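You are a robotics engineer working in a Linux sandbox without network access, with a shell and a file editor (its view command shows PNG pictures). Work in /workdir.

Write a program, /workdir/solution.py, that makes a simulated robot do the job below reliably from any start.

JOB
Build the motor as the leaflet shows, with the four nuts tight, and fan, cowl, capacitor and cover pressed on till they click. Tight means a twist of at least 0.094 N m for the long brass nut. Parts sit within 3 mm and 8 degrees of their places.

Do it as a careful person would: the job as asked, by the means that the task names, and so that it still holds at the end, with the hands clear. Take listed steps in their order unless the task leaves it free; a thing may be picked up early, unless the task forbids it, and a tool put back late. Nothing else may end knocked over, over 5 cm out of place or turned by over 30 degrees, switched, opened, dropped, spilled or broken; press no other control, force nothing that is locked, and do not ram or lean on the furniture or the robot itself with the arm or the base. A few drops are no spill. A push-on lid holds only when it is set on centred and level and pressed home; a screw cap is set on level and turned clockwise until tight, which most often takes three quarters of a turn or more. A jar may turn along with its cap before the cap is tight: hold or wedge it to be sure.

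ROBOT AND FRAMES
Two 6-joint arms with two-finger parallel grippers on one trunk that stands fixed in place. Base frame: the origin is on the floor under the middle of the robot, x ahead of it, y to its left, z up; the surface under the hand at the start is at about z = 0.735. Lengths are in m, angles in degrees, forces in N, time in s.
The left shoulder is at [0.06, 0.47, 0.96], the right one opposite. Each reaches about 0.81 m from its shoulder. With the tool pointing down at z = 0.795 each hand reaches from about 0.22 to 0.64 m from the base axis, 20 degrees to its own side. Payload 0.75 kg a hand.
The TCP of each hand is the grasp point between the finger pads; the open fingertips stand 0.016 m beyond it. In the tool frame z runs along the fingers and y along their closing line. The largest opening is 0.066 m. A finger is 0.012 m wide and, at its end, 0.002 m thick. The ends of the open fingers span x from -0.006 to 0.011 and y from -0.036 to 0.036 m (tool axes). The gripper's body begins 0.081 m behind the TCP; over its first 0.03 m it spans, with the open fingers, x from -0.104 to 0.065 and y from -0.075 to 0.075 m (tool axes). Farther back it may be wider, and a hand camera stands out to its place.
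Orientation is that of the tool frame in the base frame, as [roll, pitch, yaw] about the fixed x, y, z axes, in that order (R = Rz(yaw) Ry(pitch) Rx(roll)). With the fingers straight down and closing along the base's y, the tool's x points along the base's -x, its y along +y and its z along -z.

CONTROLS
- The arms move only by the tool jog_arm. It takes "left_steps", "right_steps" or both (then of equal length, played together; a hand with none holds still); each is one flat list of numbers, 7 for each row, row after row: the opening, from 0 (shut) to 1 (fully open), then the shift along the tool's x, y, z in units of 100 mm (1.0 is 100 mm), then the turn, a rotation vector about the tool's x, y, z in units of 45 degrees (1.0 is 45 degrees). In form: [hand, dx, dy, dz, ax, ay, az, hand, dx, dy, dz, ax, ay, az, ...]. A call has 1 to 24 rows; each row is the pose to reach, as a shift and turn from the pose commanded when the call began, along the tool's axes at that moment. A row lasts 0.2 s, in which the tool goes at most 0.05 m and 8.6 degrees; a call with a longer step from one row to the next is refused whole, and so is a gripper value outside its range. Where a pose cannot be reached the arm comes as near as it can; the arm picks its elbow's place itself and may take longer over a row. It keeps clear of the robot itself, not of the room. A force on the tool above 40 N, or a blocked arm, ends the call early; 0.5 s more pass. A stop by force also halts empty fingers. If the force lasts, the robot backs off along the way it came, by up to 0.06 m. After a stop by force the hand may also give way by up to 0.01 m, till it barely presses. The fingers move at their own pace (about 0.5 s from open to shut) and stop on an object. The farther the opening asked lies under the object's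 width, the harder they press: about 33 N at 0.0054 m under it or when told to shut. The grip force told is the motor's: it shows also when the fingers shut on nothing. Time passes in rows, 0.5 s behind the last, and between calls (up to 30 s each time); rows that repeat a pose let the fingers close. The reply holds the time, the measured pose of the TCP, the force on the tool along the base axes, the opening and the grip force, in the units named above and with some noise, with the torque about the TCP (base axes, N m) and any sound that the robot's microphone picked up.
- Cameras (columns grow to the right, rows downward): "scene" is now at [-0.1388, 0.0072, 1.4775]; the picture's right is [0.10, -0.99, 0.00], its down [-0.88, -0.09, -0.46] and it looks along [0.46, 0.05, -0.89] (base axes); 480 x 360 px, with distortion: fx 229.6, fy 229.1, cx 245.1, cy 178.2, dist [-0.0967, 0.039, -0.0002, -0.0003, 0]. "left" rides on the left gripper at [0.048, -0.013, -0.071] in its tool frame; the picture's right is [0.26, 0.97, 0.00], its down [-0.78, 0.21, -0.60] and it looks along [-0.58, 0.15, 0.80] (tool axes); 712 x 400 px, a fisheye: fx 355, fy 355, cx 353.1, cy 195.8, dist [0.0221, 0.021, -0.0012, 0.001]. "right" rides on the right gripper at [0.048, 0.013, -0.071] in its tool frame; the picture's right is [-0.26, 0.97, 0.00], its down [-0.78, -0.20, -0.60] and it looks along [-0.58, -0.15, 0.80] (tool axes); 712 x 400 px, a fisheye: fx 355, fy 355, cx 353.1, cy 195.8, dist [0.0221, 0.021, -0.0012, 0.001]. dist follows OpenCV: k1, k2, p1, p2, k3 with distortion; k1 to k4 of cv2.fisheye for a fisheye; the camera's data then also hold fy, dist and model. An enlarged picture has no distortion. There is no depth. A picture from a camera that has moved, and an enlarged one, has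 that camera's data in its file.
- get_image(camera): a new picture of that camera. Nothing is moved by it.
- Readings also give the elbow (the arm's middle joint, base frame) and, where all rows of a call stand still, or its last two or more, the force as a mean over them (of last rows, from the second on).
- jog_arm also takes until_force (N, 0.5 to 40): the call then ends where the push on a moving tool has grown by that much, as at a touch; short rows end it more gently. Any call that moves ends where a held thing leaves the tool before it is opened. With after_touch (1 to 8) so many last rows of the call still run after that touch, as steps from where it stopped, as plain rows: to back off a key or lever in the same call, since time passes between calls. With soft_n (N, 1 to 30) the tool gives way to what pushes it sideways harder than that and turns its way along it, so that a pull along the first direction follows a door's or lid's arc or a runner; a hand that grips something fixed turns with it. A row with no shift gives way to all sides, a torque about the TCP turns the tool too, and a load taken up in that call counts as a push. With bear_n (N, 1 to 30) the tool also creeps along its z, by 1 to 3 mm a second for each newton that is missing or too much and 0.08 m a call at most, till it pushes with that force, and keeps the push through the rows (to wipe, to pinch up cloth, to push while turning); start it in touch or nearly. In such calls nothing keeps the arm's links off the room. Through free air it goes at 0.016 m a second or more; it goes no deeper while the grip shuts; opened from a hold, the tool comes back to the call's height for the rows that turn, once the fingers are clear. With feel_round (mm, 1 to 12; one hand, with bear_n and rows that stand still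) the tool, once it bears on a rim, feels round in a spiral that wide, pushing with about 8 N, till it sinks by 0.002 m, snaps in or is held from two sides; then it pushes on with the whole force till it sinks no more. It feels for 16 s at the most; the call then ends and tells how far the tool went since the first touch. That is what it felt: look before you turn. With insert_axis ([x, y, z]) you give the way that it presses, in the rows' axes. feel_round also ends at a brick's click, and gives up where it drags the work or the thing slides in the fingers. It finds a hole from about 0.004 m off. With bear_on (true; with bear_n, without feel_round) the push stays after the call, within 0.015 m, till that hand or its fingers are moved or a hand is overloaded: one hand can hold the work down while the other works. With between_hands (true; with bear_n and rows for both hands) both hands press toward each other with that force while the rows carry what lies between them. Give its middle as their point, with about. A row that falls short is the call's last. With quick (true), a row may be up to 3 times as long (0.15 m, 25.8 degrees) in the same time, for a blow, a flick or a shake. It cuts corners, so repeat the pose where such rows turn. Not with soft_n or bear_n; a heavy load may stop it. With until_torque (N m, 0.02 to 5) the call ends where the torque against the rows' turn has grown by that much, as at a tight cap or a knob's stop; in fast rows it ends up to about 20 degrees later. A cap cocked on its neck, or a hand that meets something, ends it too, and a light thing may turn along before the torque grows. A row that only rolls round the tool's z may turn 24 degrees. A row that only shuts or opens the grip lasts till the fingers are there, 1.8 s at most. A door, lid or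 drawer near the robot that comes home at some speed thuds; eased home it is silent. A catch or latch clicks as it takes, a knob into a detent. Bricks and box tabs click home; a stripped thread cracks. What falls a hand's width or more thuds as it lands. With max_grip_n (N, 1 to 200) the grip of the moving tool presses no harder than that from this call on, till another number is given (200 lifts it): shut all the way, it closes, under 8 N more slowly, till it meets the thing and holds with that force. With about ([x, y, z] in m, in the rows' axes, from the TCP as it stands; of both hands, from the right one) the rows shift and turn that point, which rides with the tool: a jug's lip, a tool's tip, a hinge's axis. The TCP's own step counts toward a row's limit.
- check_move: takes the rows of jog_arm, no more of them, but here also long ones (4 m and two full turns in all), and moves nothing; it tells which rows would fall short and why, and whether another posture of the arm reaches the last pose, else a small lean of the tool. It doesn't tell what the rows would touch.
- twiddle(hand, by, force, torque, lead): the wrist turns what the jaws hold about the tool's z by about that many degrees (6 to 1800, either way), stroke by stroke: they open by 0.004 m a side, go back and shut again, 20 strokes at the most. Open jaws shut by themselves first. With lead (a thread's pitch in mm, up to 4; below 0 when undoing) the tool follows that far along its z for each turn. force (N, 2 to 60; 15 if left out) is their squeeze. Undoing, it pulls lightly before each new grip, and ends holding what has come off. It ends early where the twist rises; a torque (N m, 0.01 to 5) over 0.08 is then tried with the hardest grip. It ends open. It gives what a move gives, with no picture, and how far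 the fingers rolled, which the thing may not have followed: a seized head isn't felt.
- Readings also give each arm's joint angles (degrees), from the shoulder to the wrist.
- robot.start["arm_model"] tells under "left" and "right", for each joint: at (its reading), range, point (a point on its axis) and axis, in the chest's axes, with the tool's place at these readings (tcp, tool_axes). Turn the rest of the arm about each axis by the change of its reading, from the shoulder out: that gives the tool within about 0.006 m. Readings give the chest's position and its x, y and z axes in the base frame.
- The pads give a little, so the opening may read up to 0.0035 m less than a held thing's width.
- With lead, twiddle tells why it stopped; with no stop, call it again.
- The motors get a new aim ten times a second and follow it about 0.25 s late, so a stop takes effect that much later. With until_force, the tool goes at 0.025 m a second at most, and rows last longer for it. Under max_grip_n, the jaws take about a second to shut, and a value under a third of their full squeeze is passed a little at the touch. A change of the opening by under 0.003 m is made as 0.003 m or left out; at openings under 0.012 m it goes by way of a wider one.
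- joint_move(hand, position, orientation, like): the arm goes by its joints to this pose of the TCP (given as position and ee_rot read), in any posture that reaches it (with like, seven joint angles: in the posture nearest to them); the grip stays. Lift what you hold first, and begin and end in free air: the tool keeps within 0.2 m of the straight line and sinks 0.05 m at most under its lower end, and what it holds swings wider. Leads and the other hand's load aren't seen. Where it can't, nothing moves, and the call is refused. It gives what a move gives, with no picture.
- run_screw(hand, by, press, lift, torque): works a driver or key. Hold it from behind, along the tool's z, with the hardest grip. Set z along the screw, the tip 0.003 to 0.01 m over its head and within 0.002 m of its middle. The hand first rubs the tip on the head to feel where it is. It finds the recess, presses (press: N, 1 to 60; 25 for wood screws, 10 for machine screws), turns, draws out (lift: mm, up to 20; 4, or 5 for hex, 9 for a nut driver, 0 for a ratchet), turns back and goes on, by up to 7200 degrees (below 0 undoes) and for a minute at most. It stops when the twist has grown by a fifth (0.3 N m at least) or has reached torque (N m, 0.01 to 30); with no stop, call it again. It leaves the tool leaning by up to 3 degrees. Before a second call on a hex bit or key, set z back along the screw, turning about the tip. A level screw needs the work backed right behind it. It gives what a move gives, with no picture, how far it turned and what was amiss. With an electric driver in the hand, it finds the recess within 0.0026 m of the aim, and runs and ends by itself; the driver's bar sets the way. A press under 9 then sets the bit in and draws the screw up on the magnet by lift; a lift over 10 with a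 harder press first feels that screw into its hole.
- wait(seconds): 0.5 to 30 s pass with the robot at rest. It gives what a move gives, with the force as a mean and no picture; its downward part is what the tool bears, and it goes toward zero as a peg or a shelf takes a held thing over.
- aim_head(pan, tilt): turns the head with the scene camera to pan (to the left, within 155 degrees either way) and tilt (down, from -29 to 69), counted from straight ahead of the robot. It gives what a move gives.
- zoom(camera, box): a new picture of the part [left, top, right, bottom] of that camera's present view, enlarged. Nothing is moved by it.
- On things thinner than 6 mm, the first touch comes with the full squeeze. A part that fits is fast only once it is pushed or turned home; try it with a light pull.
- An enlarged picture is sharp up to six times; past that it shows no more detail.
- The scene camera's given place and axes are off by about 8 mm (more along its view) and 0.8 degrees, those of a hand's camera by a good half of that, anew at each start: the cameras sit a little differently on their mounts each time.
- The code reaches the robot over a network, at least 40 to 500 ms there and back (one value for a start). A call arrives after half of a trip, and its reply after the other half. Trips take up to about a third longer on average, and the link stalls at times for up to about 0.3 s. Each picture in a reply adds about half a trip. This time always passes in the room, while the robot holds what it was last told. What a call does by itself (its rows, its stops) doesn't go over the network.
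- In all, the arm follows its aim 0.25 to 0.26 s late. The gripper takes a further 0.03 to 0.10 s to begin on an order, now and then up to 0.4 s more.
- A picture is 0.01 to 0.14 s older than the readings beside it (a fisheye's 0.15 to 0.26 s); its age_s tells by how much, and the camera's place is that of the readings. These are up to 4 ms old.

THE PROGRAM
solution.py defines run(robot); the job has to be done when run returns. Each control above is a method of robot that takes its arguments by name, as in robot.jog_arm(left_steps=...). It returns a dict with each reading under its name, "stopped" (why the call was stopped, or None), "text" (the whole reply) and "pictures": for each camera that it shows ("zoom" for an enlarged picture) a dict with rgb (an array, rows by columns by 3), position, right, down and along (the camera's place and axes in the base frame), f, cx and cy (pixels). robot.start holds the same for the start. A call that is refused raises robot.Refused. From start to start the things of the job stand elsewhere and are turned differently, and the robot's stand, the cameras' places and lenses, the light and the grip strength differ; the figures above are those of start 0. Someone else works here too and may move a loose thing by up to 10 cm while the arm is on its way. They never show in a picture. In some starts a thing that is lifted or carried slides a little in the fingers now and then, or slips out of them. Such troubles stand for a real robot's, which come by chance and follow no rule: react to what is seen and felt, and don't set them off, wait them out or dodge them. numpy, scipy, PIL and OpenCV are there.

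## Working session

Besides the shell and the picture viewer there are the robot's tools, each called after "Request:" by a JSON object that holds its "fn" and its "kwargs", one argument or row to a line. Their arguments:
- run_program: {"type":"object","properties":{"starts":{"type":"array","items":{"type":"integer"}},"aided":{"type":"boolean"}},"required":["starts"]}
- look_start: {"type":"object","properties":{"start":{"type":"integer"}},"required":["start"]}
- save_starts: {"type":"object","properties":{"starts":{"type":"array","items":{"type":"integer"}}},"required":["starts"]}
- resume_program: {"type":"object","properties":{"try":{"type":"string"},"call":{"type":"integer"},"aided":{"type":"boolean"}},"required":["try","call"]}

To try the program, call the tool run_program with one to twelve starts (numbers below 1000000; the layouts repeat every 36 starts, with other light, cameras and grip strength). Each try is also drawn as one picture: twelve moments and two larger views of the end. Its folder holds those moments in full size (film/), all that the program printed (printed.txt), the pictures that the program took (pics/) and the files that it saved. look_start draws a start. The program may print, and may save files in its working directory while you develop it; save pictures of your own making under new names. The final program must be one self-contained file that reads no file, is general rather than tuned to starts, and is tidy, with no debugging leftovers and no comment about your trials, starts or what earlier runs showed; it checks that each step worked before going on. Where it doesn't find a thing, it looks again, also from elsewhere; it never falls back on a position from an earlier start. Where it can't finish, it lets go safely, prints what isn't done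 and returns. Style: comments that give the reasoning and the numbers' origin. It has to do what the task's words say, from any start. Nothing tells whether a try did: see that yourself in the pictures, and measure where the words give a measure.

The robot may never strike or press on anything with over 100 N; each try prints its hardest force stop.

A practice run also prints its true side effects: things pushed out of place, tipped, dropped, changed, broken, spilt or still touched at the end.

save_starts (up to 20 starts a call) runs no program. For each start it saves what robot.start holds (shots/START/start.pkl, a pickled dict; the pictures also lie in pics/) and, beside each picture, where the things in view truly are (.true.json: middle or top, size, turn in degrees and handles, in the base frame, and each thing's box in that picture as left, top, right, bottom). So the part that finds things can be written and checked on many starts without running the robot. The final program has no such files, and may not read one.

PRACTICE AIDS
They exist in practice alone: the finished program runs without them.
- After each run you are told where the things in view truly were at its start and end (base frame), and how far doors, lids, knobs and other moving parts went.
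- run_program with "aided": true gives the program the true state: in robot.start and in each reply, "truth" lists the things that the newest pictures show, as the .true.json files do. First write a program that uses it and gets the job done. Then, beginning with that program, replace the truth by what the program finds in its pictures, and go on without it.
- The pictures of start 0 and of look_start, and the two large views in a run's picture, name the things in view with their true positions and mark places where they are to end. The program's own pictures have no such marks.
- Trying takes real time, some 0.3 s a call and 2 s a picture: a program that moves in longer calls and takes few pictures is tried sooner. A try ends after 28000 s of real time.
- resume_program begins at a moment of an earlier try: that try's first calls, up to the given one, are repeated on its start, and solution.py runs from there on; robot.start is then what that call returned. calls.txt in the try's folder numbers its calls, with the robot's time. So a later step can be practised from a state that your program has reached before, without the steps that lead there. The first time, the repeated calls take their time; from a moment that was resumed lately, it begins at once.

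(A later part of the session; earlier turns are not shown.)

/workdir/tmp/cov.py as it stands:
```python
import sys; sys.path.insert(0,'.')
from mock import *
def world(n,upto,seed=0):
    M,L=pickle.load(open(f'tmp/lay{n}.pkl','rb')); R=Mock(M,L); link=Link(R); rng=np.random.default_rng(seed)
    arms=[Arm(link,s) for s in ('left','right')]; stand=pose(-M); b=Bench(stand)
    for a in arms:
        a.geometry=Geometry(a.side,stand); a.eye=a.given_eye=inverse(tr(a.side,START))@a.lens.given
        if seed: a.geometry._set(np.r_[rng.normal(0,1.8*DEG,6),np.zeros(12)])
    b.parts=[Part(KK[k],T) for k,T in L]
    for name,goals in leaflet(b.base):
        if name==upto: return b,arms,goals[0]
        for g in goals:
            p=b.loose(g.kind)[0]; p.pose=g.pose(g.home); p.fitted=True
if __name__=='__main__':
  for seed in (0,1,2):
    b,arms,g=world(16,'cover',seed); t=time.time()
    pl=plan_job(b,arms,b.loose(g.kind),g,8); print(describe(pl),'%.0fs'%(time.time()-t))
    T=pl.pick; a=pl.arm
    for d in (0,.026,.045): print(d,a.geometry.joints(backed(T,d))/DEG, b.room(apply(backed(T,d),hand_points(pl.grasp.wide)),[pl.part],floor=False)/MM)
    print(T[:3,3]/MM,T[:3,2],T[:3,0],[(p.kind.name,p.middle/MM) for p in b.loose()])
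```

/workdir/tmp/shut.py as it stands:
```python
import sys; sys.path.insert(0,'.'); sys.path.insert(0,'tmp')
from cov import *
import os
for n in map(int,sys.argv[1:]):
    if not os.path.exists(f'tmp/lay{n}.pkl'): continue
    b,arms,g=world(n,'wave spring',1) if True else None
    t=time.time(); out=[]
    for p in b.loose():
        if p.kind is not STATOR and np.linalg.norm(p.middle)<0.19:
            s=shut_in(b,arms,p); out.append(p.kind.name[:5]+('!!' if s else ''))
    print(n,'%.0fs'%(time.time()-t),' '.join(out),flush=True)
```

```bash
cd /workdir && (timeout 280 python3 -u tmp/shut.py 0 1 2 3 4 5 6 7 8 9 > tmp/s1.txt 2>&1 & timeout 280 python3 -u tmp/shut.py 16 10 11 12 13 14 15 17 18 19 > tmp/s2.txt 2>&1; wait); cat tmp/s1.txt tmp/s2.txt
```

```text
== 0 0 [0.39 0.05] sim 77 s, calls 6, pics 1, cpu 50, arms apart 601 at 74
Traceback (most recent call last):
  File "/workdir/mock.py", line 70, in job
    try: run(R)
         ~~~^^^
  File "/workdir/src/m9_b_job.py", line 160, in run
    mechanic.persist(lambda attempt: mechanic.put_in(goal, attempt))
    ~~~~~~~~~~~~~~~~^^^^^^^^^^^^^^^^^^^^^^^^^^^^^^^^^^^^^^^^^^^^^^^^
  File "/workdir/src/m9_a_fit.py", line 457, in persist
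    return work(attempt)
  File "/workdir/src/m9_b_job.py", line 160, in <lambda>
    mechanic.persist(lambda attempt: mechanic.put_in(goal, attempt))
                                     ~~~~~~~~~~~~~~~^^^^^^^^^^^^^^^
  File "/workdir/src/m9_a_fit.py", line 468, in put_in
    self.insert(self.fetch(goal, afresh=attempt % 3 == 2 and goal.kind is not ROTOR))  # which cannot stand
                ~~~~~~~~~~^^^^^^^^^^^^^^^^^^^^^^^^^^^^^^^^^^^^^^^^^^^^^^^^^^^^^^^^^^
  File "/workdir/src/m9_a_fit.py", line 157, in fetch
    self.inspect(plan.arm, plan.part, None if plan.from_above else plan.pick)
    ~~~~~~~~~~~~^^^^^^^^^^^^^^^^^^^^^^^^^^^^^^^^^^^^^^^^^^^^^^^^^^^^^^^^^^^^^
  File "/workdir/src/m9_a_fit.py", line 20, in inspect
    self.locate(arm, part)
    ~~~~~~~~~~~^^^^^^^^^^^
  File "/workdir/src/m8_look.py", line 170, in locate
    found, pixel = [best_of(guesses, 0)], view.project(part.middle)
                                          ^^^^^^^^^^^^
AttributeError: 'V' object has no attribute 'project'

== 0 1 [0.5  0.06] sim 76 s, calls 5, pics 1, cpu 40, arms apart 614 at 72
Traceback (most recent call last):
  File "/workdir/mock.py", line 70, in job
    try: run(R)
         ~~~^^^
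  File "/workdir/src/m9_b_job.py", line 160, in run
    mechanic.persist(lambda attempt: mechanic.put_in(goal, attempt))
    ~~~~~~~~~~~~~~~~^^^^^^^^^^^^^^^^^^^^^^^^^^^^^^^^^^^^^^^^^^^^^^^^
  File "/workdir/src/m9_a_fit.py", line 457, in persist
    return work(attempt)
  File "/workdir/src/m9_b_job.py", line 160, in <lambda>
    mechanic.persist(lambda attempt: mechanic.put_in(goal, attempt))
                                     ~~~~~~~~~~~~~~~^^^^^^^^^^^^^^^
  File "/workdir/src/m9_a_fit.py", line 468, in put_in
    self.insert(self.fetch(goal, afresh=attempt % 3 == 2 and goal.kind is not ROTOR))  # which cannot stand
                ~~~~~~~~~~^^^^^^^^^^^^^^^^^^^^^^^^^^^^^^^^^^^^^^^^^^^^^^^^^^^^^^^^^^
  File "/workdir/src/m9_a_fit.py", line 157, in fetch
    self.inspect(plan.arm, plan.part, None if plan.from_above else plan.pick)
    ~~~~~~~~~~~~^^^^^^^^^^^^^^^^^^^^^^^^^^^^^^^^^^^^^^^^^^^^^^^^^^^^^^^^^^^^^
  File "/workdir/src/m9_a_fit.py", line 20, in inspect
    self.locate(arm, part)
    ~~~~~~~~~~~^^^^^^^^^^^
  File "/workdir/src/m8_look.py", line 170, in locate
    found, pixel = [best_of(guesses, 0)], view.project(part.middle)
                                          ^^^^^^^^^^^^
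AttributeError: 'V' object has no attribute 'project'

== 0 2 [0.49 0.05] sim 72 s, calls 4, pics 1, cpu 36, arms apart 537 at 70
Traceback (most recent call last):
  File "/workdir/mock.py", line 70, in job
    try: run(R)
         ~~~^^^
  File "/workdir/src/m9_b_job.py", line 160, in run
    mechanic.persist(lambda attempt: mechanic.put_in(goal, attempt))
    ~~~~~~~~~~~~~~~~^^^^^^^^^^^^^^^^^^^^^^^^^^^^^^^^^^^^^^^^^^^^^^^^
  File "/workdir/src/m9_a_fit.py", line 457, in persist
    return work(attempt)
  File "/workdir/src/m9_b_job.py", line 160, in <lambda>
    mechanic.persist(lambda attempt: mechanic.put_in(goal, attempt))
                                     ~~~~~~~~~~~~~~~^^^^^^^^^^^^^^^
  File "/workdir/src/m9_a_fit.py", line 468, in put_in
    self.insert(self.fetch(goal, afresh=attempt % 3 == 2 and goal.kind is not ROTOR))  # which cannot stand
                ~~~~~~~~~~^^^^^^^^^^^^^^^^^^^^^^^^^^^^^^^^^^^^^^^^^^^^^^^^^^^^^^^^^^
  File "/workdir/src/m9_a_fit.py", line 157, in fetch
    self.inspect(plan.arm, plan.part, None if plan.from_above else plan.pick)
    ~~~~~~~~~~~~^^^^^^^^^^^^^^^^^^^^^^^^^^^^^^^^^^^^^^^^^^^^^^^^^^^^^^^^^^^^^
  File "/workdir/src/m9_a_fit.py", line 20, in inspect
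    self.locate(arm, part)
    ~~~~~~~~~~~^^^^^^^^^^^
  File "/workdir/src/m8_look.py", line 170, in locate
    found, pixel = [best_of(guesses, 0)], view.project(part.middle)
                                          ^^^^^^^^^^^^
AttributeError: 'V' object has no attribute 'project'

== 0 3 [0.44 0.11] sim 76 s, calls 5, pics 1, cpu 41, arms apart 653 at 72
Traceback (most recent call last):
  File "/workdir/mock.py", line 70, in job
    try: run(R)
         ~~~^^^
  File "/workdir/src/m9_b_job.py", line 160, in run
    mechanic.persist(lambda attempt: mechanic.put_in(goal, attempt))
    ~~~~~~~~~~~~~~~~^^^^^^^^^^^^^^^^^^^^^^^^^^^^^^^^^^^^^^^^^^^^^^^^
  File "/workdir/src/m9_a_fit.py", line 457, in persist
    return work(attempt)
  File "/workdir/src/m9_b_job.py", line 160, in <lambda>
    mechanic.persist(lambda attempt: mechanic.put_in(goal, attempt))
                                     ~~~~~~~~~~~~~~~^^^^^^^^^^^^^^^
  File "/workdir/src/m9_a_fit.py", line 468, in put_in
    self.insert(self.fetch(goal, afresh=attempt % 3 == 2 and goal.kind is not ROTOR))  # which cannot stand
                ~~~~~~~~~~^^^^^^^^^^^^^^^^^^^^^^^^^^^^^^^^^^^^^^^^^^^^^^^^^^^^^^^^^^
  File "/workdir/src/m9_a_fit.py", line 157, in fetch
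    self.inspect(plan.arm, plan.part, None if plan.from_above else plan.pick)
    ~~~~~~~~~~~~^^^^^^^^^^^^^^^^^^^^^^^^^^^^^^^^^^^^^^^^^^^^^^^^^^^^^^^^^^^^^
  File "/workdir/src/m9_a_fit.py", line 20, in inspect
    self.locate(arm, part)
    ~~~~~~~~~~~^^^^^^^^^^^
  File "/workdir/src/m8_look.py", line 170, in locate
    found, pixel = [best_of(guesses, 0)], view.project(part.middle)
                                          ^^^^^^^^^^^^
AttributeError: 'V' object has no attribute 'project'

== 0 4 [0.54 0.  ] sim 73 s, calls 4, pics 1, cpu 24, arms apart 503 at 71
Traceback (most recent call last):
  File "/workdir/mock.py", line 70, in job
    try: run(R)
         ~~~^^^
  File "/workdir/src/m9_b_job.py", line 160, in run
    mechanic.persist(lambda attempt: mechanic.put_in(goal, attempt))
    ~~~~~~~~~~~~~~~~^^^^^^^^^^^^^^^^^^^^^^^^^^^^^^^^^^^^^^^^^^^^^^^^
  File "/workdir/src/m9_a_fit.py", line 457, in persist
    return work(attempt)
  File "/workdir/src/m9_b_job.py", line 160, in <lambda>
    mechanic.persist(lambda attempt: mechanic.put_in(goal, attempt))
                                     ~~~~~~~~~~~~~~~^^^^^^^^^^^^^^^
  File "/workdir/src/m9_a_fit.py", line 468, in put_in
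    self.insert(self.fetch(goal, afresh=attempt % 3 == 2 and goal.kind is not ROTOR))  # which cannot stand
                ~~~~~~~~~~^^^^^^^^^^^^^^^^^^^^^^^^^^^^^^^^^^^^^^^^^^^^^^^^^^^^^^^^^^
  File "/workdir/src/m9_a_fit.py", line 157, in fetch
    self.inspect(plan.arm, plan.part, None if plan.from_above else plan.pick)
    ~~~~~~~~~~~~^^^^^^^^^^^^^^^^^^^^^^^^^^^^^^^^^^^^^^^^^^^^^^^^^^^^^^^^^^^^^
  File "/workdir/src/m9_a_fit.py", line 20, in inspect
    self.locate(arm, part)
    ~~~~~~~~~~~^^^^^^^^^^^
  File "/workdir/src/m8_look.py", line 170, in locate
    found, pixel = [best_of(guesses, 0)], view.project(part.middle)
                                          ^^^^^^^^^^^^
AttributeError: 'V' object has no attribute 'project'

== 0 5 [ 0.54 -0.05] sim 76 s, calls 5, pics 1, cpu 34, arms apart 536 at 74
Traceback (most recent call last):
  File "/workdir/mock.py", line 70, in job
    try: run(R)
         ~~~^^^
  File "/workdir/src/m9_b_job.py", line 160, in run
    mechanic.persist(lambda attempt: mechanic.put_in(goal, attempt))
    ~~~~~~~~~~~~~~~~^^^^^^^^^^^^^^^^^^^^^^^^^^^^^^^^^^^^^^^^^^^^^^^^
  File "/workdir/src/m9_a_fit.py", line 457, in persist
    return work(attempt)
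  File "/workdir/src/m9_b_job.py", line 160, in <lambda>
    mechanic.persist(lambda attempt: mechanic.put_in(goal, attempt))
                                     ~~~~~~~~~~~~~~~^^^^^^^^^^^^^^^
  File "/workdir/src/m9_a_fit.py", line 468, in put_in
    self.insert(self.fetch(goal, afresh=attempt % 3 == 2 and goal.kind is not ROTOR))  # which cannot stand
                ~~~~~~~~~~^^^^^^^^^^^^^^^^^^^^^^^^^^^^^^^^^^^^^^^^^^^^^^^^^^^^^^^^^^
  File "/workdir/src/m9_a_fit.py", line 157, in fetch
    self.inspect(plan.arm, plan.part, None if plan.from_above else plan.pick)
    ~~~~~~~~~~~~^^^^^^^^^^^^^^^^^^^^^^^^^^^^^^^^^^^^^^^^^^^^^^^^^^^^^^^^^^^^^
  File "/workdir/src/m9_a_fit.py", line 20, in inspect
    self.locate(arm, part)
    ~~~~~~~~~~~^^^^^^^^^^^
  File "/workdir/src/m8_look.py", line 170, in locate
    found, pixel = [best_of(guesses, 0)], view.project(part.middle)
                                          ^^^^^^^^^^^^
AttributeError: 'V' object has no attribute 'project'

== 0 6 [0.49 0.  ] sim 76 s, calls 5, pics 1, cpu 16, arms apart 572 at 73
Traceback (most recent call last):
  File "/workdir/mock.py", line 70, in job
    try: run(R)
         ~~~^^^
  File "/workdir/src/m9_b_job.py", line 160, in run
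    mechanic.persist(lambda attempt: mechanic.put_in(goal, attempt))
    ~~~~~~~~~~~~~~~~^^^^^^^^^^^^^^^^^^^^^^^^^^^^^^^^^^^^^^^^^^^^^^^^
  File "/workdir/src/m9_a_fit.py", line 457, in persist
    return work(attempt)
  File "/workdir/src/m9_b_job.py", line 160, in <lambda>
    mechanic.persist(lambda attempt: mechanic.put_in(goal, attempt))
                                     ~~~~~~~~~~~~~~~^^^^^^^^^^^^^^^
  File "/workdir/src/m9_a_fit.py", line 468, in put_in
    self.insert(self.fetch(goal, afresh=attempt % 3 == 2 and goal.kind is not ROTOR))  # which cannot stand
                ~~~~~~~~~~^^^^^^^^^^^^^^^^^^^^^^^^^^^^^^^^^^^^^^^^^^^^^^^^^^^^^^^^^^
  File "/workdir/src/m9_a_fit.py", line 157, in fetch
    self.inspect(plan.arm, plan.part, None if plan.from_above else plan.pick)
    ~~~~~~~~~~~~^^^^^^^^^^^^^^^^^^^^^^^^^^^^^^^^^^^^^^^^^^^^^^^^^^^^^^^^^^^^^
  File "/workdir/src/m9_a_fit.py", line 20, in inspect
    self.locate(arm, part)
    ~~~~~~~~~~~^^^^^^^^^^^
  File "/workdir/src/m8_look.py", line 170, in locate
    found, pixel = [best_of(guesses, 0)], view.project(part.middle)
                                          ^^^^^^^^^^^^
AttributeError: 'V' object has no attribute 'project'

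== 0 7 [ 0.54 -0.06] sim 73 s, calls 4, pics 1, cpu 35, arms apart 485 at 72
Traceback (most recent call last):
  File "/workdir/mock.py", line 70, in job
    try: run(R)
         ~~~^^^
  File "/workdir/src/m9_b_job.py", line 160, in run
    mechanic.persist(lambda attempt: mechanic.put_in(goal, attempt))
    ~~~~~~~~~~~~~~~~^^^^^^^^^^^^^^^^^^^^^^^^^^^^^^^^^^^^^^^^^^^^^^^^
  File "/workdir/src/m9_a_fit.py", line 457, in persist
    return work(attempt)
  File "/workdir/src/m9_b_job.py", line 160, in <lambda>
    mechanic.persist(lambda attempt: mechanic.put_in(goal, attempt))
                                     ~~~~~~~~~~~~~~~^^^^^^^^^^^^^^^
  File "/workdir/src/m9_a_fit.py", line 468, in put_in
    self.insert(self.fetch(goal, afresh=attempt % 3 == 2 and goal.kind is not ROTOR))  # which cannot stand
                ~~~~~~~~~~^^^^^^^^^^^^^^^^^^^^^^^^^^^^^^^^^^^^^^^^^^^^^^^^^^^^^^^^^^
  File "/workdir/src/m9_a_fit.py", line 157, in fetch
    self.inspect(plan.arm, plan.part, None if plan.from_above else plan.pick)
    ~~~~~~~~~~~~^^^^^^^^^^^^^^^^^^^^^^^^^^^^^^^^^^^^^^^^^^^^^^^^^^^^^^^^^^^^^
  File "/workdir/src/m9_a_fit.py", line 20, in inspect
    self.locate(arm, part)
    ~~~~~~~~~~~^^^^^^^^^^^
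  File "/workdir/src/m8_look.py", line 170, in locate
    found, pixel = [best_of(guesses, 0)], view.project(part.middle)
                                          ^^^^^^^^^^^^
AttributeError: 'V' object has no attribute 'project'

== 0 16 [ 0.5  -0.05] sim 73 s, calls 4, pics 1, cpu 3, arms apart 556 at 72
Traceback (most recent call last):
  File "/workdir/mock.py", line 70, in job
    try: run(R)
         ~~~^^^
  File "/workdir/src/m9_b_job.py", line 153, in run
    mechanic.persist(lambda attempt: attempt > 2 or mechanic.make_room())  # the job may well be done without
    ~~~~~~~~~~~~~~~~^^^^^^^^^^^^^^^^^^^^^^^^^^^^^^^^^^^^^^^^^^^^^^^^^^^^^
  File "/workdir/src/m9_a_fit.py", line 457, in persist
    return work(attempt)
  File "/workdir/src/m9_b_job.py", line 153, in <lambda>
    mechanic.persist(lambda attempt: attempt > 2 or mechanic.make_room())  # the job may well be done without
                                                    ~~~~~~~~~~~~~~~~~~^^
  File "/workdir/src/m9_a_fit.py", line 176, in make_room
    self.inspect(plan_part(self.bench, self.arms, part, None, 12).arm, part)
    ~~~~~~~~~~~~^^^^^^^^^^^^^^^^^^^^^^^^^^^^^^^^^^^^^^^^^^^^^^^^^^^^^^^^^^^^
  File "/workdir/src/m9_a_fit.py", line 20, in inspect
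    self.locate(arm, part)
    ~~~~~~~~~~~^^^^^^^^^^^
  File "/workdir/src/m8_look.py", line 170, in locate
    found, pixel = [best_of(guesses, 0)], view.project(part.middle)
                                          ^^^^^^^^^^^^
AttributeError: 'V' object has no attribute 'project'

== 0 10 [0.49 0.05] sim 72 s, calls 4, pics 1, cpu 26, arms apart 537 at 70
Traceback (most recent call last):
  File "/workdir/mock.py", line 70, in job
    try: run(R)
         ~~~^^^
  File "/workdir/src/m9_b_job.py", line 160, in run
    mechanic.persist(lambda attempt: mechanic.put_in(goal, attempt))
    ~~~~~~~~~~~~~~~~^^^^^^^^^^^^^^^^^^^^^^^^^^^^^^^^^^^^^^^^^^^^^^^^
  File "/workdir/src/m9_a_fit.py", line 457, in persist
    return work(attempt)
  File "/workdir/src/m9_b_job.py", line 160, in <lambda>
    mechanic.persist(lambda attempt: mechanic.put_in(goal, attempt))
                                     ~~~~~~~~~~~~~~~^^^^^^^^^^^^^^^
  File "/workdir/src/m9_a_fit.py", line 468, in put_in
    self.insert(self.fetch(goal, afresh=attempt % 3 == 2 and goal.kind is not ROTOR))  # which cannot stand
                ~~~~~~~~~~^^^^^^^^^^^^^^^^^^^^^^^^^^^^^^^^^^^^^^^^^^^^^^^^^^^^^^^^^^
  File "/workdir/src/m9_a_fit.py", line 157, in fetch
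    self.inspect(plan.arm, plan.part, None if plan.from_above else plan.pick)
    ~~~~~~~~~~~~^^^^^^^^^^^^^^^^^^^^^^^^^^^^^^^^^^^^^^^^^^^^^^^^^^^^^^^^^^^^^
  File "/workdir/src/m9_a_fit.py", line 20, in inspect
    self.locate(arm, part)
    ~~~~~~~~~~~^^^^^^^^^^^
  File "/workdir/src/m8_look.py", line 170, in locate
    found, pixel = [best_of(guesses, 0)], view.project(part.middle)
                                          ^^^^^^^^^^^^
AttributeError: 'V' object has no attribute 'project'

== 0 11 [0.44 0.05] sim 76 s, calls 5, pics 1, cpu 24, arms apart 619 at 72
Traceback (most recent call last):
  File "/workdir/mock.py", line 70, in job
    try: run(R)
         ~~~^^^
  File "/workdir/src/m9_b_job.py", line 160, in run
    mechanic.persist(lambda attempt: mechanic.put_in(goal, attempt))
    ~~~~~~~~~~~~~~~~^^^^^^^^^^^^^^^^^^^^^^^^^^^^^^^^^^^^^^^^^^^^^^^^
  File "/workdir/src/m9_a_fit.py", line 457, in persist
    return work(attempt)
  File "/workdir/src/m9_b_job.py", line 160, in <lambda>
    mechanic.persist(lambda attempt: mechanic.put_in(goal, attempt))
                                     ~~~~~~~~~~~~~~~^^^^^^^^^^^^^^^
  File "/workdir/src/m9_a_fit.py", line 468, in put_in
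    self.insert(self.fetch(goal, afresh=attempt % 3 == 2 and goal.kind is not ROTOR))  # which cannot stand
                ~~~~~~~~~~^^^^^^^^^^^^^^^^^^^^^^^^^^^^^^^^^^^^^^^^^^^^^^^^^^^^^^^^^^
  File "/workdir/src/m9_a_fit.py", line 157, in fetch
    self.inspect(plan.arm, plan.part, None if plan.from_above else plan.pick)
    ~~~~~~~~~~~~^^^^^^^^^^^^^^^^^^^^^^^^^^^^^^^^^^^^^^^^^^^^^^^^^^^^^^^^^^^^^
  File "/workdir/src/m9_a_fit.py", line 20, in inspect
    self.locate(arm, part)
    ~~~~~~~~~~~^^^^^^^^^^^
  File "/workdir/src/m8_look.py", line 170, in locate
    found, pixel = [best_of(guesses, 0)], view.project(part.middle)
                                          ^^^^^^^^^^^^
AttributeError: 'V' object has no attribute 'project'

== 0 12 [ 0.49 -0.05] sim 76 s, calls 5, pics 1, cpu 20, arms apart 526 at 74
Traceback (most recent call last):
  File "/workdir/mock.py", line 70, in job
    try: run(R)
         ~~~^^^
  File "/workdir/src/m9_b_job.py", line 160, in run
    mechanic.persist(lambda attempt: mechanic.put_in(goal, attempt))
    ~~~~~~~~~~~~~~~~^^^^^^^^^^^^^^^^^^^^^^^^^^^^^^^^^^^^^^^^^^^^^^^^
  File "/workdir/src/m9_a_fit.py", line 457, in persist
    return work(attempt)
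  File "/workdir/src/m9_b_job.py", line 160, in <lambda>
    mechanic.persist(lambda attempt: mechanic.put_in(goal, attempt))
                                     ~~~~~~~~~~~~~~~^^^^^^^^^^^^^^^
  File "/workdir/src/m9_a_fit.py", line 468, in put_in
    self.insert(self.fetch(goal, afresh=attempt % 3 == 2 and goal.kind is not ROTOR))  # which cannot stand
                ~~~~~~~~~~^^^^^^^^^^^^^^^^^^^^^^^^^^^^^^^^^^^^^^^^^^^^^^^^^^^^^^^^^^
  File "/workdir/src/m9_a_fit.py", line 157, in fetch
    self.inspect(plan.arm, plan.part, None if plan.from_above else plan.pick)
    ~~~~~~~~~~~~^^^^^^^^^^^^^^^^^^^^^^^^^^^^^^^^^^^^^^^^^^^^^^^^^^^^^^^^^^^^^
  File "/workdir/src/m9_a_fit.py", line 20, in inspect
    self.locate(arm, part)
    ~~~~~~~~~~~^^^^^^^^^^^
  File "/workdir/src/m8_look.py", line 170, in locate
    found, pixel = [best_of(guesses, 0)], view.project(part.middle)
                                          ^^^^^^^^^^^^
AttributeError: 'V' object has no attribute 'project'

== 0 13 [ 0.49 -0.05] sim 76 s, calls 5, pics 1, cpu 28, arms apart 526 at 74
Traceback (most recent call last):
  File "/workdir/mock.py", line 70, in job
    try: run(R)
         ~~~^^^
  File "/workdir/src/m9_b_job.py", line 160, in run
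    mechanic.persist(lambda attempt: mechanic.put_in(goal, attempt))
    ~~~~~~~~~~~~~~~~^^^^^^^^^^^^^^^^^^^^^^^^^^^^^^^^^^^^^^^^^^^^^^^^
  File "/workdir/src/m9_a_fit.py", line 457, in persist
    return work(attempt)
  File "/workdir/src/m9_b_job.py", line 160, in <lambda>
    mechanic.persist(lambda attempt: mechanic.put_in(goal, attempt))
                                     ~~~~~~~~~~~~~~~^^^^^^^^^^^^^^^
  File "/workdir/src/m9_a_fit.py", line 468, in put_in
    self.insert(self.fetch(goal, afresh=attempt % 3 == 2 and goal.kind is not ROTOR))  # which cannot stand
                ~~~~~~~~~~^^^^^^^^^^^^^^^^^^^^^^^^^^^^^^^^^^^^^^^^^^^^^^^^^^^^^^^^^^
  File "/workdir/src/m9_a_fit.py", line 157, in fetch
    self.inspect(plan.arm, plan.part, None if plan.from_above else plan.pick)
    ~~~~~~~~~~~~^^^^^^^^^^^^^^^^^^^^^^^^^^^^^^^^^^^^^^^^^^^^^^^^^^^^^^^^^^^^^
  File "/workdir/src/m9_a_fit.py", line 20, in inspect
    self.locate(arm, part)
    ~~~~~~~~~~~^^^^^^^^^^^
  File "/workdir/src/m8_look.py", line 170, in locate
    found, pixel = [best_of(guesses, 0)], view.project(part.middle)
                                          ^^^^^^^^^^^^
AttributeError: 'V' object has no attribute 'project'

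== 0 14 [ 0.44 -0.  ] sim 72 s, calls 4, pics 1, cpu 65, arms apart 526 at 71
  plan t=5 wave spring left lean 0 head -60 cost 9.8 -> spot [-120.   80.] lying False tilt 0
Traceback (most recent call last):
  File "/workdir/mock.py", line 70, in job
    try: run(R)
         ~~~^^^
  File "/workdir/src/m9_b_job.py", line 160, in run
    mechanic.persist(lambda attempt: mechanic.put_in(goal, attempt))
    ~~~~~~~~~~~~~~~~^^^^^^^^^^^^^^^^^^^^^^^^^^^^^^^^^^^^^^^^^^^^^^^^
  File "/workdir/src/m9_a_fit.py", line 457, in persist
    return work(attempt)
  File "/workdir/src/m9_b_job.py", line 160, in <lambda>
    mechanic.persist(lambda attempt: mechanic.put_in(goal, attempt))
                                     ~~~~~~~~~~~~~~~^^^^^^^^^^^^^^^
  File "/workdir/src/m9_a_fit.py", line 468, in put_in
    self.insert(self.fetch(goal, afresh=attempt % 3 == 2 and goal.kind is not ROTOR))  # which cannot stand
                ~~~~~~~~~~^^^^^^^^^^^^^^^^^^^^^^^^^^^^^^^^^^^^^^^^^^^^^^^^^^^^^^^^^^
  File "/workdir/src/m9_a_fit.py", line 157, in fetch
    self.inspect(plan.arm, plan.part, None if plan.from_above else plan.pick)
    ~~~~~~~~~~~~^^^^^^^^^^^^^^^^^^^^^^^^^^^^^^^^^^^^^^^^^^^^^^^^^^^^^^^^^^^^^
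  File "/workdir/src/m9_a_fit.py", line 20, in inspect
    self.locate(arm, part)
    ~~~~~~~~~~~^^^^^^^^^^^
  File "/workdir/src/m8_look.py", line 170, in locate
    found, pixel = [best_of(guesses, 0)], view.project(part.middle)
                                          ^^^^^^^^^^^^
AttributeError: 'V' object has no attribute 'project'

== 0 15 [ 0.46 -0.1 ] sim 74 s, calls 5, pics 1, cpu 32, arms apart 472 at 71
Traceback (most recent call last):
  File "/workdir/mock.py", line 70, in job
    try: run(R)
         ~~~^^^
  File "/workdir/src/m9_b_job.py", line 160, in run
    mechanic.persist(lambda attempt: mechanic.put_in(goal, attempt))
    ~~~~~~~~~~~~~~~~^^^^^^^^^^^^^^^^^^^^^^^^^^^^^^^^^^^^^^^^^^^^^^^^
  File "/workdir/src/m9_a_fit.py", line 457, in persist
    return work(attempt)
  File "/workdir/src/m9_b_job.py", line 160, in <lambda>
    mechanic.persist(lambda attempt: mechanic.put_in(goal, attempt))
                                     ~~~~~~~~~~~~~~~^^^^^^^^^^^^^^^
  File "/workdir/src/m9_a_fit.py", line 468, in put_in
    self.insert(self.fetch(goal, afresh=attempt % 3 == 2 and goal.kind is not ROTOR))  # which cannot stand
                ~~~~~~~~~~^^^^^^^^^^^^^^^^^^^^^^^^^^^^^^^^^^^^^^^^^^^^^^^^^^^^^^^^^^
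  File "/workdir/src/m9_a_fit.py", line 157, in fetch
    self.inspect(plan.arm, plan.part, None if plan.from_above else plan.pick)
    ~~~~~~~~~~~~^^^^^^^^^^^^^^^^^^^^^^^^^^^^^^^^^^^^^^^^^^^^^^^^^^^^^^^^^^^^^
  File "/workdir/src/m9_a_fit.py", line 20, in inspect
    self.locate(arm, part)
    ~~~~~~~~~~~^^^^^^^^^^^
  File "/workdir/src/m8_look.py", line 170, in locate
    found, pixel = [best_of(guesses, 0)], view.project(part.middle)
                                          ^^^^^^^^^^^^
AttributeError: 'V' object has no attribute 'project'

== 0 17 [0.45 0.05] sim 77 s, calls 6, pics 1, cpu 56, arms apart 610 at 74
Traceback (most recent call last):
  File "/workdir/mock.py", line 70, in job
    try: run(R)
         ~~~^^^
  File "/workdir/src/m9_b_job.py", line 160, in run
    mechanic.persist(lambda attempt: mechanic.put_in(goal, attempt))
    ~~~~~~~~~~~~~~~~^^^^^^^^^^^^^^^^^^^^^^^^^^^^^^^^^^^^^^^^^^^^^^^^
  File "/workdir/src/m9_a_fit.py", line 457, in persist
    return work(attempt)
  File "/workdir/src/m9_b_job.py", line 160, in <lambda>
    mechanic.persist(lambda attempt: mechanic.put_in(goal, attempt))
                                     ~~~~~~~~~~~~~~~^^^^^^^^^^^^^^^
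  File "/workdir/src/m9_a_fit.py", line 468, in put_in
    self.insert(self.fetch(goal, afresh=attempt % 3 == 2 and goal.kind is not ROTOR))  # which cannot stand
                ~~~~~~~~~~^^^^^^^^^^^^^^^^^^^^^^^^^^^^^^^^^^^^^^^^^^^^^^^^^^^^^^^^^^
  File "/workdir/src/m9_a_fit.py", line 157, in fetch
    self.inspect(plan.arm, plan.part, None if plan.from_above else plan.pick)
    ~~~~~~~~~~~~^^^^^^^^^^^^^^^^^^^^^^^^^^^^^^^^^^^^^^^^^^^^^^^^^^^^^^^^^^^^^
  File "/workdir/src/m9_a_fit.py", line 20, in inspect
    self.locate(arm, part)
    ~~~~~~~~~~~^^^^^^^^^^^
  File "/workdir/src/m8_look.py", line 170, in locate
    found, pixel = [best_of(guesses, 0)], view.project(part.middle)
                                          ^^^^^^^^^^^^
AttributeError: 'V' object has no attribute 'project'
```

```bash
cd /workdir && cat src/m6_find.py; cat tmp/rot.py | head -40; cat surv.py
```

```text
# ---------------------------------------------------------------- finding loose parts

def spread(across, up, tilt, turn):
    """Standard deviations of a pose, given in mm and degrees."""
    return np.array([across * MM, across * MM, up * MM, tilt * DEG, tilt * DEG, turn * DEG])


def turns(kind, step):
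    """Turns about its axis that cover all looks of a part, `step` metres apart at its rim."""
    period = 2 * np.pi / kind.fold if kind.fold else 0
    return np.linspace(0, period, 1 + int(period * kind.radius / step), endpoint=False)


def set_down(kind, R, at, level):
    """The pose in which a part, turned by R, has its middle over `at` and its lowest point at `level`."""
    middle = R @ kind.middle
    return pose([at[0] - middle[0], at[1] - middle[1], level - (kind.hull @ R[2]).min() * (R[2, 2] < 0.999)], R)


def on_side(heading):
    """Lying with its top toward `heading`; a hexagon lies on a flat."""
    return rot_z(heading) @ rot_y(np.pi / 2) @ rot_z(np.pi / 2)


def tipped(tilt, toward):
    """The turn that tips an upright part's top toward a heading."""
    return rot(rot_z(toward) @ [0, tilt, 0])


def resting_poses(kind, view, pixel, reach, lying):
    """The ways in which a part seen within `reach` metres of a pixel may rest there."""
    attitudes = ([on_side(a * DEG) for a in range(0, 180 if kind is NUT else 360, 10)] if lying
                 else [rot_z(a) for a in turns(kind, 4 * MM)])
    poses = []
    for level, margin in ((0, reach), (TABLE, -reach)):
        at = view.on_level(pixel, level + (kind.radius if lying else kind.height / 2))[0]
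        if floor_under(at, margin) == level:
            poses += [set_down(kind, R, at, level) for R in attitudes]
    # A wide part that stands over the tray's edge tips outward till its rim meets the table.
    at = view.on_level(pixel, TABLE / 3 + kind.height / 2)[0]
    beyond = np.r_[at[:2] - np.array(TRAY[1]) * MM, np.array(TRAY[0]) * MM - at[:2]]
    if not lying and kind.radius > 20 * MM and -reach < beyond.max() < kind.size + reach:
        poses += [set_down(kind, tipped(tilt * DEG, beyond.argmax() * np.pi / 2) @ R, at, TABLE)
                  for tilt in (14, 22, 30) for R in attitudes]
    return poses


def propped_poses(kind, view, pixel):
    """The ways in which a fallen part at a pixel may be propped up on a holder or on another part."""
    poses = []
    for tilt, toward, spin in itertools.product((15, 30, 45), range(0, 360, 30), turns(kind, 12 * MM)):
        R = tipped(tilt * DEG, toward * DEG) @ rot_z(spin)
        middle = apply(set_down(kind, R, (0, 0), 0), kind.middle)
        poses.append(set_down(kind, R, view.on_level(pixel, middle[2])[0], 0))
    return poses


def leans(T):
    """Is a part at T propped up on something, neither upright nor on its side?"""
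    return 5 * DEG < tilt_of(T) < 60 * DEG


def rests(kind, T):
    """Could a part stay at T: not in the tray, and not hanging beside it?"""
    hull = apply(T, kind.hull)
    if (hull[:, 2] - floor_under(hull, -3 * MM)).min() < (-6 if leans(T) else -3) * MM:
        return False
    return hull[:, 2].min() < TABLE + 4 * MM or floor_under(apply(T, kind.middle), 4 * MM) == 0


def slid_to_floor(view, kind, T):
    """A leaning part, moved along the line of sight till its lowest point is on the table or the tray."""
    hull, sight = apply(T, kind.hull), T[:3, 3] - view.camera[:3, 3]
    lowest = hull[hull[:, 2].argmin()]
    return shifted(T, sight * (floor_under(lowest, -8 * MM) + 1 * MM - lowest[2]) / sight[2])


def doubt_for(kind, T, doubt):
    """A round part's turn about its own axis cannot be seen, so a fit has to leave it alone."""
    return doubt if kind.fold or lies(T) else np.r_[doubt[:5], 1e-4]


def refine(view, kind, T, reaches):
    """Fit a resting part to one view: only a leaning one may change its tilt and height."""
    doubt = spread(4, 3, 6, 8) if leans(T) else spread(4, 0.3, 0.4, 8)
    return fit([(view, kind.shape)], T, doubt_for(kind, T, doubt), reaches)


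def likeness(view, kind, wood):
    """0 to 1 for each pixel: has it the colour of this kind of part?"""
    light = 2 * np.log(view.smooth(1.5)) - wood
    red, blue, tolerance, _ = kind.colour
    off = (light[..., 0] - light[..., 1] - red) ** 2 + (light[..., 2] - light[..., 1] - blue) ** 2
    like = np.exp(-off / (2 * tolerance ** 2))
    return like * (light[..., 1] < -0.5) if kind.colour is BLACK else like


def pixel_grid(view):
    """Every fourth pixel of every fourth row."""
    height, width = view.rgb.shape[:2]
    return np.stack(np.meshgrid(np.arange(2, width, 4), np.arange(2, height, 4)), -1)


def judge(view, kind, T, wood):
    """0 to 1: how well a view bears out the edges and the colour of a part at T."""
    P, uv, normal = view.outline(kind.shape, T)
    eye = apply(inverse(T), view.camera[:3, 3])
    if not rests(kind, T) or len(P) < 0.3 * (~kind.shape.hides(kind.shape.outline(eye)[0], eye, 0.1 * MM)).sum():
        return 0.0
    scale = view.pixels_per_metre(P.mean(0))
    pixels = np.random.default_rng(0).uniform(uv.min(0) - 8 * MM * scale, uv.max(0) + 8 * MM * scale, (800, 2))
    pixels = pixels[view.contains(pixels) & ~view.blocked(view.on_level(pixels, P[:, 2].mean()))]
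    behind, like = apply(inverse(T), view.on_level(pixels, 2 * TABLE)), sample(likeness(view, kind, wood), pixels)
    inside, around = kind.shape.hides(behind, eye, 0.3 * MM), ~kind.shape.hides(behind, eye, -2.5 * MM)
    # The colour has to end where the part ends: the leaflet, too, is grey and full of edges.
    contrast = like[inside].sum() / max(inside.sum(), 1) - 2 * np.percentile(np.r_[like[around], 0], 70)
    fits, colour = view.edge_fit(uv, normal, 1.0), contrast / kind.colour[3]
    if kind.size < 25 * MM:
        return fits.mean() * np.clip(colour, 0, 1)
    # Straight edges abound on the bench, but only a big part itself shows its edges in all four directions.
    # That outweighs its colour, which on bare metal depends on the surroundings.
    angle = np.arctan2(normal[:, 1], normal[:, 0])
    sector = np.round((angle - np.angle(np.exp(2j * angle).sum()) / 2) / (np.pi / 4)) % 4
    weakest = min([fits[sector == k].mean() for k in range(4) if (sector == k).sum() > 3], default=0)
    edges = (fits.mean() + weakest) / 2 if lies(T) else fits.mean()
    return edges * np.clip(max(colour, (weakest - 0.35) / 0.2), 0, 1)


def slide(view, kind, guesses, reach, grain):
    """The guessed poses, each slid to where it fits a view best; the best first."""
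    slid = [seek(view, kind.shape, [T], reach, grain) for T in guesses]
    return [T for T, _ in sorted(slid, key=lambda found: -found[1])]


def likeliest(views, shape, guesses):
    """The dozen of many poses whose edges show best in the views, roughly fitted."""
    def score(T):
        outlines = [(view, *view.outline(shape, T)[1:]) for view in views]
        return sum(view.edge_fit(uv, normal, 3.0).mean() for view, uv, normal in outlines if len(uv) > 12)

    return [fit([(view, shape) for view in views], T, spread(2, 3, 6, 10), np.array([3, 3, 2, 2]) * MM)[0]
            for T in sorted(guesses, key=score, reverse=True)[:12]]


def examine(view, kind, guesses, reach, wood):
    """The pose near the guessed ones that a view bears out best, as its score and the pose."""
    slid = [T for T in slide(view, kind, guesses, reach, np.clip(kind.size / 15, 0.7 * MM, 2 * MM))
            if leans(T) or rests(kind, T)]
    fitted = [refine(view, kind, T, np.array([2.5, 2, 1.5, 1, 1]) * MM)[0] for T in slid[:6]]
    fitted = [slid_to_floor(view, kind, T) if leans(T) else T for T in fitted]
    return max([(judge(view, kind, T, wood), T) for T in fitted], key=lambda found: found[0], default=(0, None))


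class Search:
    """A search for the parts whose places are unknown, in views of one camera. Those that are found join the bench."""

    def __init__(self, bench, views, close=False):
        self.bench, self.views, self.close = bench, views, close
        self.floors, self.free, wood, anything = [], [], [], []
        for view in views:
            view.blockers += bench.solids() + bench.fixed[1:]
            grid = pixel_grid(view).reshape(-1, 2)
            floor = view.on_level(grid, 0)
            self.floors.append(floor)
            self.free.append(~view.blocked(floor, -2.5 * MM) & (floor_under(floor, 0.14) == 0)
                             & (floor[:, 0] > TABLE_FRONT) & (floor[:, 0] < LEAFLET))
            view.blockers.append((TRAY_SHAPE, np.eye(4)))
            anything.append(view.tone[grid[:, 1], grid[:, 0]])
            wood.append(anything[-1][self.free[-1] & (floor_under(floor) == 0)])
        self.wood = 2 * np.log(np.median(np.vstack(wood if sum(map(len, wood)) > 30 else anything), axis=0))

    def seeds(self, kind):
        """The best-seen patches of the kind's colour, as views and pixels."""
        found = []
        for view, floor, clear in zip(self.views, self.floors, self.free):
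            grid = pixel_grid(view)
            if clear.any():
                radius = min(kind.size, 1.3 * kind.radius) * view.pixels_per_metre(np.median(floor[clear], axis=0)) / 4
                like = likeness(view, kind, self.wood)[grid[..., 1], grid[..., 0]] * clear.reshape(grid.shape[:2])
                mass = cv2.GaussianBlur(like.astype(np.float32), (0, 0), 0.6 * radius, borderType=cv2.BORDER_CONSTANT)
                mass -= cv2.GaussianBlur(like.astype(np.float32), (0, 0), 2 * radius)
                peaks = (mass == cv2.dilate(mass, np.ones((5, 5)))) & (mass > kind.colour[3] / 5)
                for row, column in np.argwhere(peaks):
                    aside = np.abs(grid[row, column] / view.rgb.shape[1::-1] - 0.5).max()
                    found.append((mass[row, column] * (1 - aside), view, grid[row, column]))
        kept = []
        for _, view, pixel in sorted(found, key=lambda seed: -seed[0]):
            at = view.on_level(pixel, kind.height / 2)[0]
            if all(np.linalg.norm(at - other) > max(kind.size, 15 * MM) for *_, other in kept):
                kept.append((view, pixel, at))
        return [seed[:2] for seed in kept[:self.bench.missing(kind) + 5]]

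    def at_seed(self, kind, view, pixel):
        """The likeliest pose of a part that shows at a pixel, as its score and the pose."""
        reach = max(9 * MM, 0.6 * kind.size)
        found, foot = (0, None), view.on_level(pixel, kind.radius / 3) * [1, 1, 0] + 2 * MM * UP
        propped = self.close and kind.flat and self.bench.prop_near(foot, kind.size + 5 * MM)
        lying = 0.35 * self.close if kind.flat else 0.55
        # The rarer a way of resting, the worse the others have to fit for it to be tried, and the better itself.
        for below, handicap, poses in ((0.55, 0, lambda: resting_poses(kind, view, pixel, reach, False)),
                                       (0.55 * propped, 0.08, lambda: propped_poses(kind, view, pixel)),
                                       (lying, 0.05, lambda: resting_poses(kind, view, pixel, reach, True))):
            if found[0] < below:
                score, T = examine(view, kind, poses(), reach, self.wood)
                if score - handicap > found[0] and (not leans(T) or self.bench.prop_near(apply(T, kind.hull), 5 * MM)):
                    found = (score - handicap, T)
        return found

    def confirm(self, part):
        """The score of a part where it is believed to be; its pose changes only if that is clearly off."""
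        score, T = max([examine(view, part.kind, [part.pose], 5 * MM, self.wood) for view in self.views
                        if view.contains(view.project(part.middle))[0]], key=lambda found: found[0], default=(0, None))
        if score > 0.25 and np.linalg.norm(apply(T, part.kind.middle) - part.middle) > 3 * MM:
            part.pose = T
        return score

    def admit(self, part):
        """Add a part to the bench, unless its kind is complete or its place is taken."""
        if self.bench.missing(part.kind) and self.bench.room(part.middle[None], floor=False) > 0:
            self.bench.parts.append(part)
            back = inverse(part.pose)
            for view, floor, free in zip(self.views, self.floors, self.free):
                view.blockers.append((part.kind.shape, part.pose))
                free &= ~part.kind.shape.hides(apply(back, floor), apply(back, view.camera[:3, 3]), -2.5 * MM)

    def run(self, believed, enough):
        """Admit what scores `enough`, or a little less where it was believed to be; returns the doubtful finds."""
        hints = []
        # Big parts come before small ones, as what has been found explains its patch of colour.
        for kind in KIT:
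            doubtful = []
            for part in believed:
                if part.kind is kind:
                    score = self.confirm(part)
                    self.admit(part) if score > enough - 0.12 else doubtful.append((score, part))
            # From afar, a small look-alike must not stand in for a part that is merely hard to see in its old place.
            trusted = self.close or not doubtful or kind.size > 15 * MM
            finds = [self.at_seed(kind, *seed) for seed in self.seeds(kind)] if self.bench.missing(kind) else []
            for score, T in sorted(finds, key=lambda found: -found[0]):
                if trusted and score > enough:
                    self.admit(Part(kind, T))
                elif score > 0.15:
                    doubtful.append((score, Part(kind, T)))
            hints += [part for _, part in sorted(doubtful, key=lambda found: -found[0])]
        return hints
import sys; sys.path.insert(0,'.')
from dev import *
def pic(run,n,M):
    j=json.load(open(f'runs/{run}/pics/{n:03d}_zoom.json')); j['rgb']=cv2.imread(f'runs/{run}/pics/{n:03d}_zoom.png')[:,:,::-1].copy()
    v=View(j); v.camera=pose(-np.array(M))@v.given; return v
if __name__=='__main__':
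  ims=[]
  for n,px in ((247,(0.572,0.51)),(257,(0.535,0.48)),(271,(0.53,0.45))):
    v=pic('025_start51',n,[0.442,-0.1,0.747]); px=np.array(px)*712
    G=slide(v,ROTOR,resting_poses(ROTOR,v,px,14*MM,True),14*MM,0.7*MM)[:6]; out=[]
    for T in G:
        T,a=fit([(v,ROTOR.shape)],T,spread(15,15,5,8),np.r_[WIDE[:3],WIDE]); out.append((a,T))
    out.sort(key=lambda o:-o[0]); print(n,[(round(a,2),round(np.arctan2(T[1,2],T[0,2])/DEG)) for a,T in out])
    ims.append(paint(v,[(ROTOR.shape,out[0][1])],2)[int(2*px[1])-420:int(2*px[1])+420,int(2*px[0])-450:int(2*px[0])+450])
  mont(ims,'tmp/m.png',2)
from dev import *
STARTS=[0,2,3,4,5,6,8,9,10,11,12,13]
def data(s):
    log,notes=load2(f'017_start{s}'); D={'scene':[],'hand':[]}
    for n in notes:
        if n[1]=='M': D['M']=n[2]['M']
        if n[1] in('whole','base','scene'):
            v=View(list(log[n[0]][2]['pictures'].values())[0])
            if n[1]=='scene': D['scene'].append(v)
            else: D[n[1]]=v
        if n[1]=='hand': D['hand'].append(noted_view(log,n))
    D['truth']=log[0][2]['truth']; D['log']=log
    return D
```

```bash
cd /workdir && cat mock.py | cut -c1-220
```

```text
"""python3 mock.py LAYOUT...: the whole job against an ideal kinematic robot with perfect sight (checks flow and planning only)"""
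from dev import *
import builtins,traceback,io,os
src=open('devlog.py').read(); exec(src[src.index('def describe'):])
KK={k.name:k for k in KIT}; VERB=os.environ.get('V')
log0=load2('017_start0')[0]; START=log0[0][2]
class Mock:
    class Refused(Exception): pass
    def __init__(s,M,L):
        s.M=M; s.t=0; s.calls=0; s.pics=0; s.cmd={k:rest_joints(k) for k in SHOULDER}; s.q=dict(s.cmd); s.w={k:.066 for k in SHOULDER}; s.block=0; s.fz=0; s.heard=None; s.arms={}; s.rise=0
        s.start=s.reply(); s.start['pictures']={k:{**p,'rgb':np.zeros((400,712,3),np.uint8)} for k,p in START['pictures'].items()}; s.minapart=(1,0)
    def note(s,*a,**k): pass
    def reply(s):
        r={'stopped':None,'text':'','time_s':s.t}
        for k in SHOULDER:
            T=forward(k,s.q[k]); r.update({k+'_position':T[:3,3].tolist(),k+'_ee_rot':Rotation.from_matrix(T[:3,:3]).as_euler('xyz',degrees=True).tolist(),k+'_gripper_width':s.w[k],k+'_contact_force':[0,0,s.fz],k+'_ft_to
        if s.heard: r['heard']=s.heard; s.heard=None
        s.calls+=1; s.t+=.3; return r
    def settle(s,k):
        a=s.arms.get(k); c=s.cmd[k]+(a.sag(s.q[k]) if a else 0); c=s.cmd[k]+(a.sag(c) if a else 0); s.q[k]=np.clip(s.q[k],c-Arm.PLAY,c+Arm.PLAY)
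    def joint_move(s,hand,position,orientation,like): s.cmd[hand]=joints_for(hand,pose(position,Rotation.from_euler('xyz',orientation,degrees=True).as_matrix())); s.settle(hand); s.t+=2; return s.reply()
    def wait(s,seconds): s.t+=seconds; return s.reply()
    def jog_arm(s,**k):
        side='left' if 'left_steps' in k else 'right'; rows=np.reshape(k[side+'_steps'],(-1,7)); T0=forward(side,s.cmd[side]); assert len(rows)<=24; last=np.zeros(7)
        for r in rows:
            assert np.linalg.norm(r[1:4]-last[1:4])<=.5 and np.linalg.norm(rot_vector(rot(r[4:]*45*DEG)@rot(last[4:]*45*DEG).T))<8.6*DEG; last=r
            s.cmd[side]=joints_for(side,T0@nudged(np.eye(4),np.r_[r[1:4]*.1,r[4:]*45*DEG])); s.settle(side); w=max(r[0]*.066,s.block if r[0]==0 else 0); s.t+=.2+(.6 if abs(w-s.w[side])>.002 else 0); s.w[side]=w
            if len(s.arms)==2: s.minapart=min(s.minapart,(apart(*[arm_balls(a,s.q[a.side]) for a in s.arms.values()]),s.t))
        if s.rise and 'max_grip_n' not in k and rows[-1][0]==0: s.w[side]+=.001
        s.t+=.5; return s.reply()
def job(n):
    seed,n=divmod(n,100); rng=np.random.default_rng(seed*100+n); M,L=pickle.load(open(f'tmp/lay{n}.pkl','rb')); R=Mock(M,L); G=vars(sys.modules['dev']); G['describe']=describe; out=[]
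    G['print']=(builtins.print if VERB else lambda *a,**k: out.append(' '.join(map(str,a))))
    class H:
        def __init__(s,link): s.stand=pose(-M)
        def views(s): R.t+=3; return []
    def cal(arm,stand):
        arm.geometry=Geometry(arm.side,stand); R.arms[arm.side]=arm; R.t+=30
        if seed: arm.geometry._set(np.r_[rng.normal(0,1.8*DEG,6),np.zeros(12)])
        arm.eye=arm.given_eye=inverse(tr(arm.side,START))@arm.lens.given
    class S:
        def __init__(s,b,views): s.b=b
        def run(s,believed,enough):
            if not hasattr(s.b,'ever'): s.b.ever=[Part(KK[k],T) for k,T in L]; believed=s.b.ever
            s.b.parts+=[p for p in believed if p in s.b.ever]; return []
    class V:
        def __init__(s,arm): s.tool=arm.tool; s.camera=arm.tool@arm.eye; s.blockers=[]; R.pics+=1; R.t+=.5
        def outline(s,*a): return [[0]*99]
    G.update(Head=H,calibrate=cal,Search=S,fit=lambda items,T,*a,**k:(T,.9),seek=lambda v,sh,g,*a,**k:(g[0],.9)); Arm.look=lambda s,*a: V(s)
    class Mech(MechanicReal):
        nz={}
        def grip(s,plan,T,way): R.block=plan.grasp.width-.7*MM; super().grip(plan,T,way)
        def let_go(s,plan): R.block=0; R.rise=0; super().let_go(plan)
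        def stroke(s,plan,z,sinks,steps):
            g=plan.goal; R.block=12.2*MM; s.nz[g]=max(s.nz.get(g,127.7*MM)-LEAD,g.home); R.rise=s.nz[g]<=g.home; return super().stroke(plan,z,sinks,steps)
        def measure(s,part,views,doubt,guesses):
            if not part.fitted: return part.pose,.9
            g=[g for _,gs in s.steps for g in gs if g.part is part][0]
            z=s.nz.get(g,127.7*MM) if g.kind is NUT else g.home+(2.4*MM+g.slack*(g.kind is not SPRING) if (g.clicks or seed>1) and not getattr(g,'tamped',0) else 0)
            return g.pose(z,guesses[0][:3,:3]),.9
        def watch(s,arm,part,poses):
            super().watch(arm,part,poses)
            if len(s.eyes)<2: G['print']('no watcher',part.kind.name,arm.side)
        def tamp(s,g,w,f): g.tamped=1; R.click=g.clicks; super().tamp(g,w,f); R.click=0
    def bear(s,point,force):
        R.fz=force; R.heard='snap' if force>17 and getattr(R,'click',0) else None; s.drive([s.aim]*4)
    Arm.bear=bear; G['Mechanic']=Mech
    def leaf(site): Mech.steps=leafletReal(site); return list(Mech.steps)
    G['leaflet']=leaf; t0=time.time()
    try: run(R)
    except Exception: out.append(traceback.format_exc())
    builtins.print('==',seed,n,M[:2],'sim %.0f s, calls %d, pics %d, cpu %.0f, arms apart %.0f at %.0f'%(R.t,R.calls,R.pics,time.time()-t0,R.minapart[0]/MM,R.minapart[1]))
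    last=''
    for l in out:
        w=l.split(); key=' '.join(w[2:]) if w[0] in('plan','touch') else ''
        if w[0] in('plan','touch','carry'):
            if (float(w[w.index('cost')+1])>8 or 'spot' in l) and key!=last: builtins.print(l)
            last=key
        elif not l.startswith(' ') and w[0] not in('nut',) and 'missing []' not in l: builtins.print(l[:1500])
MechanicReal,leafletReal=Mechanic,leaflet
for n in map(int,sys.argv[1:]): job(n)
```

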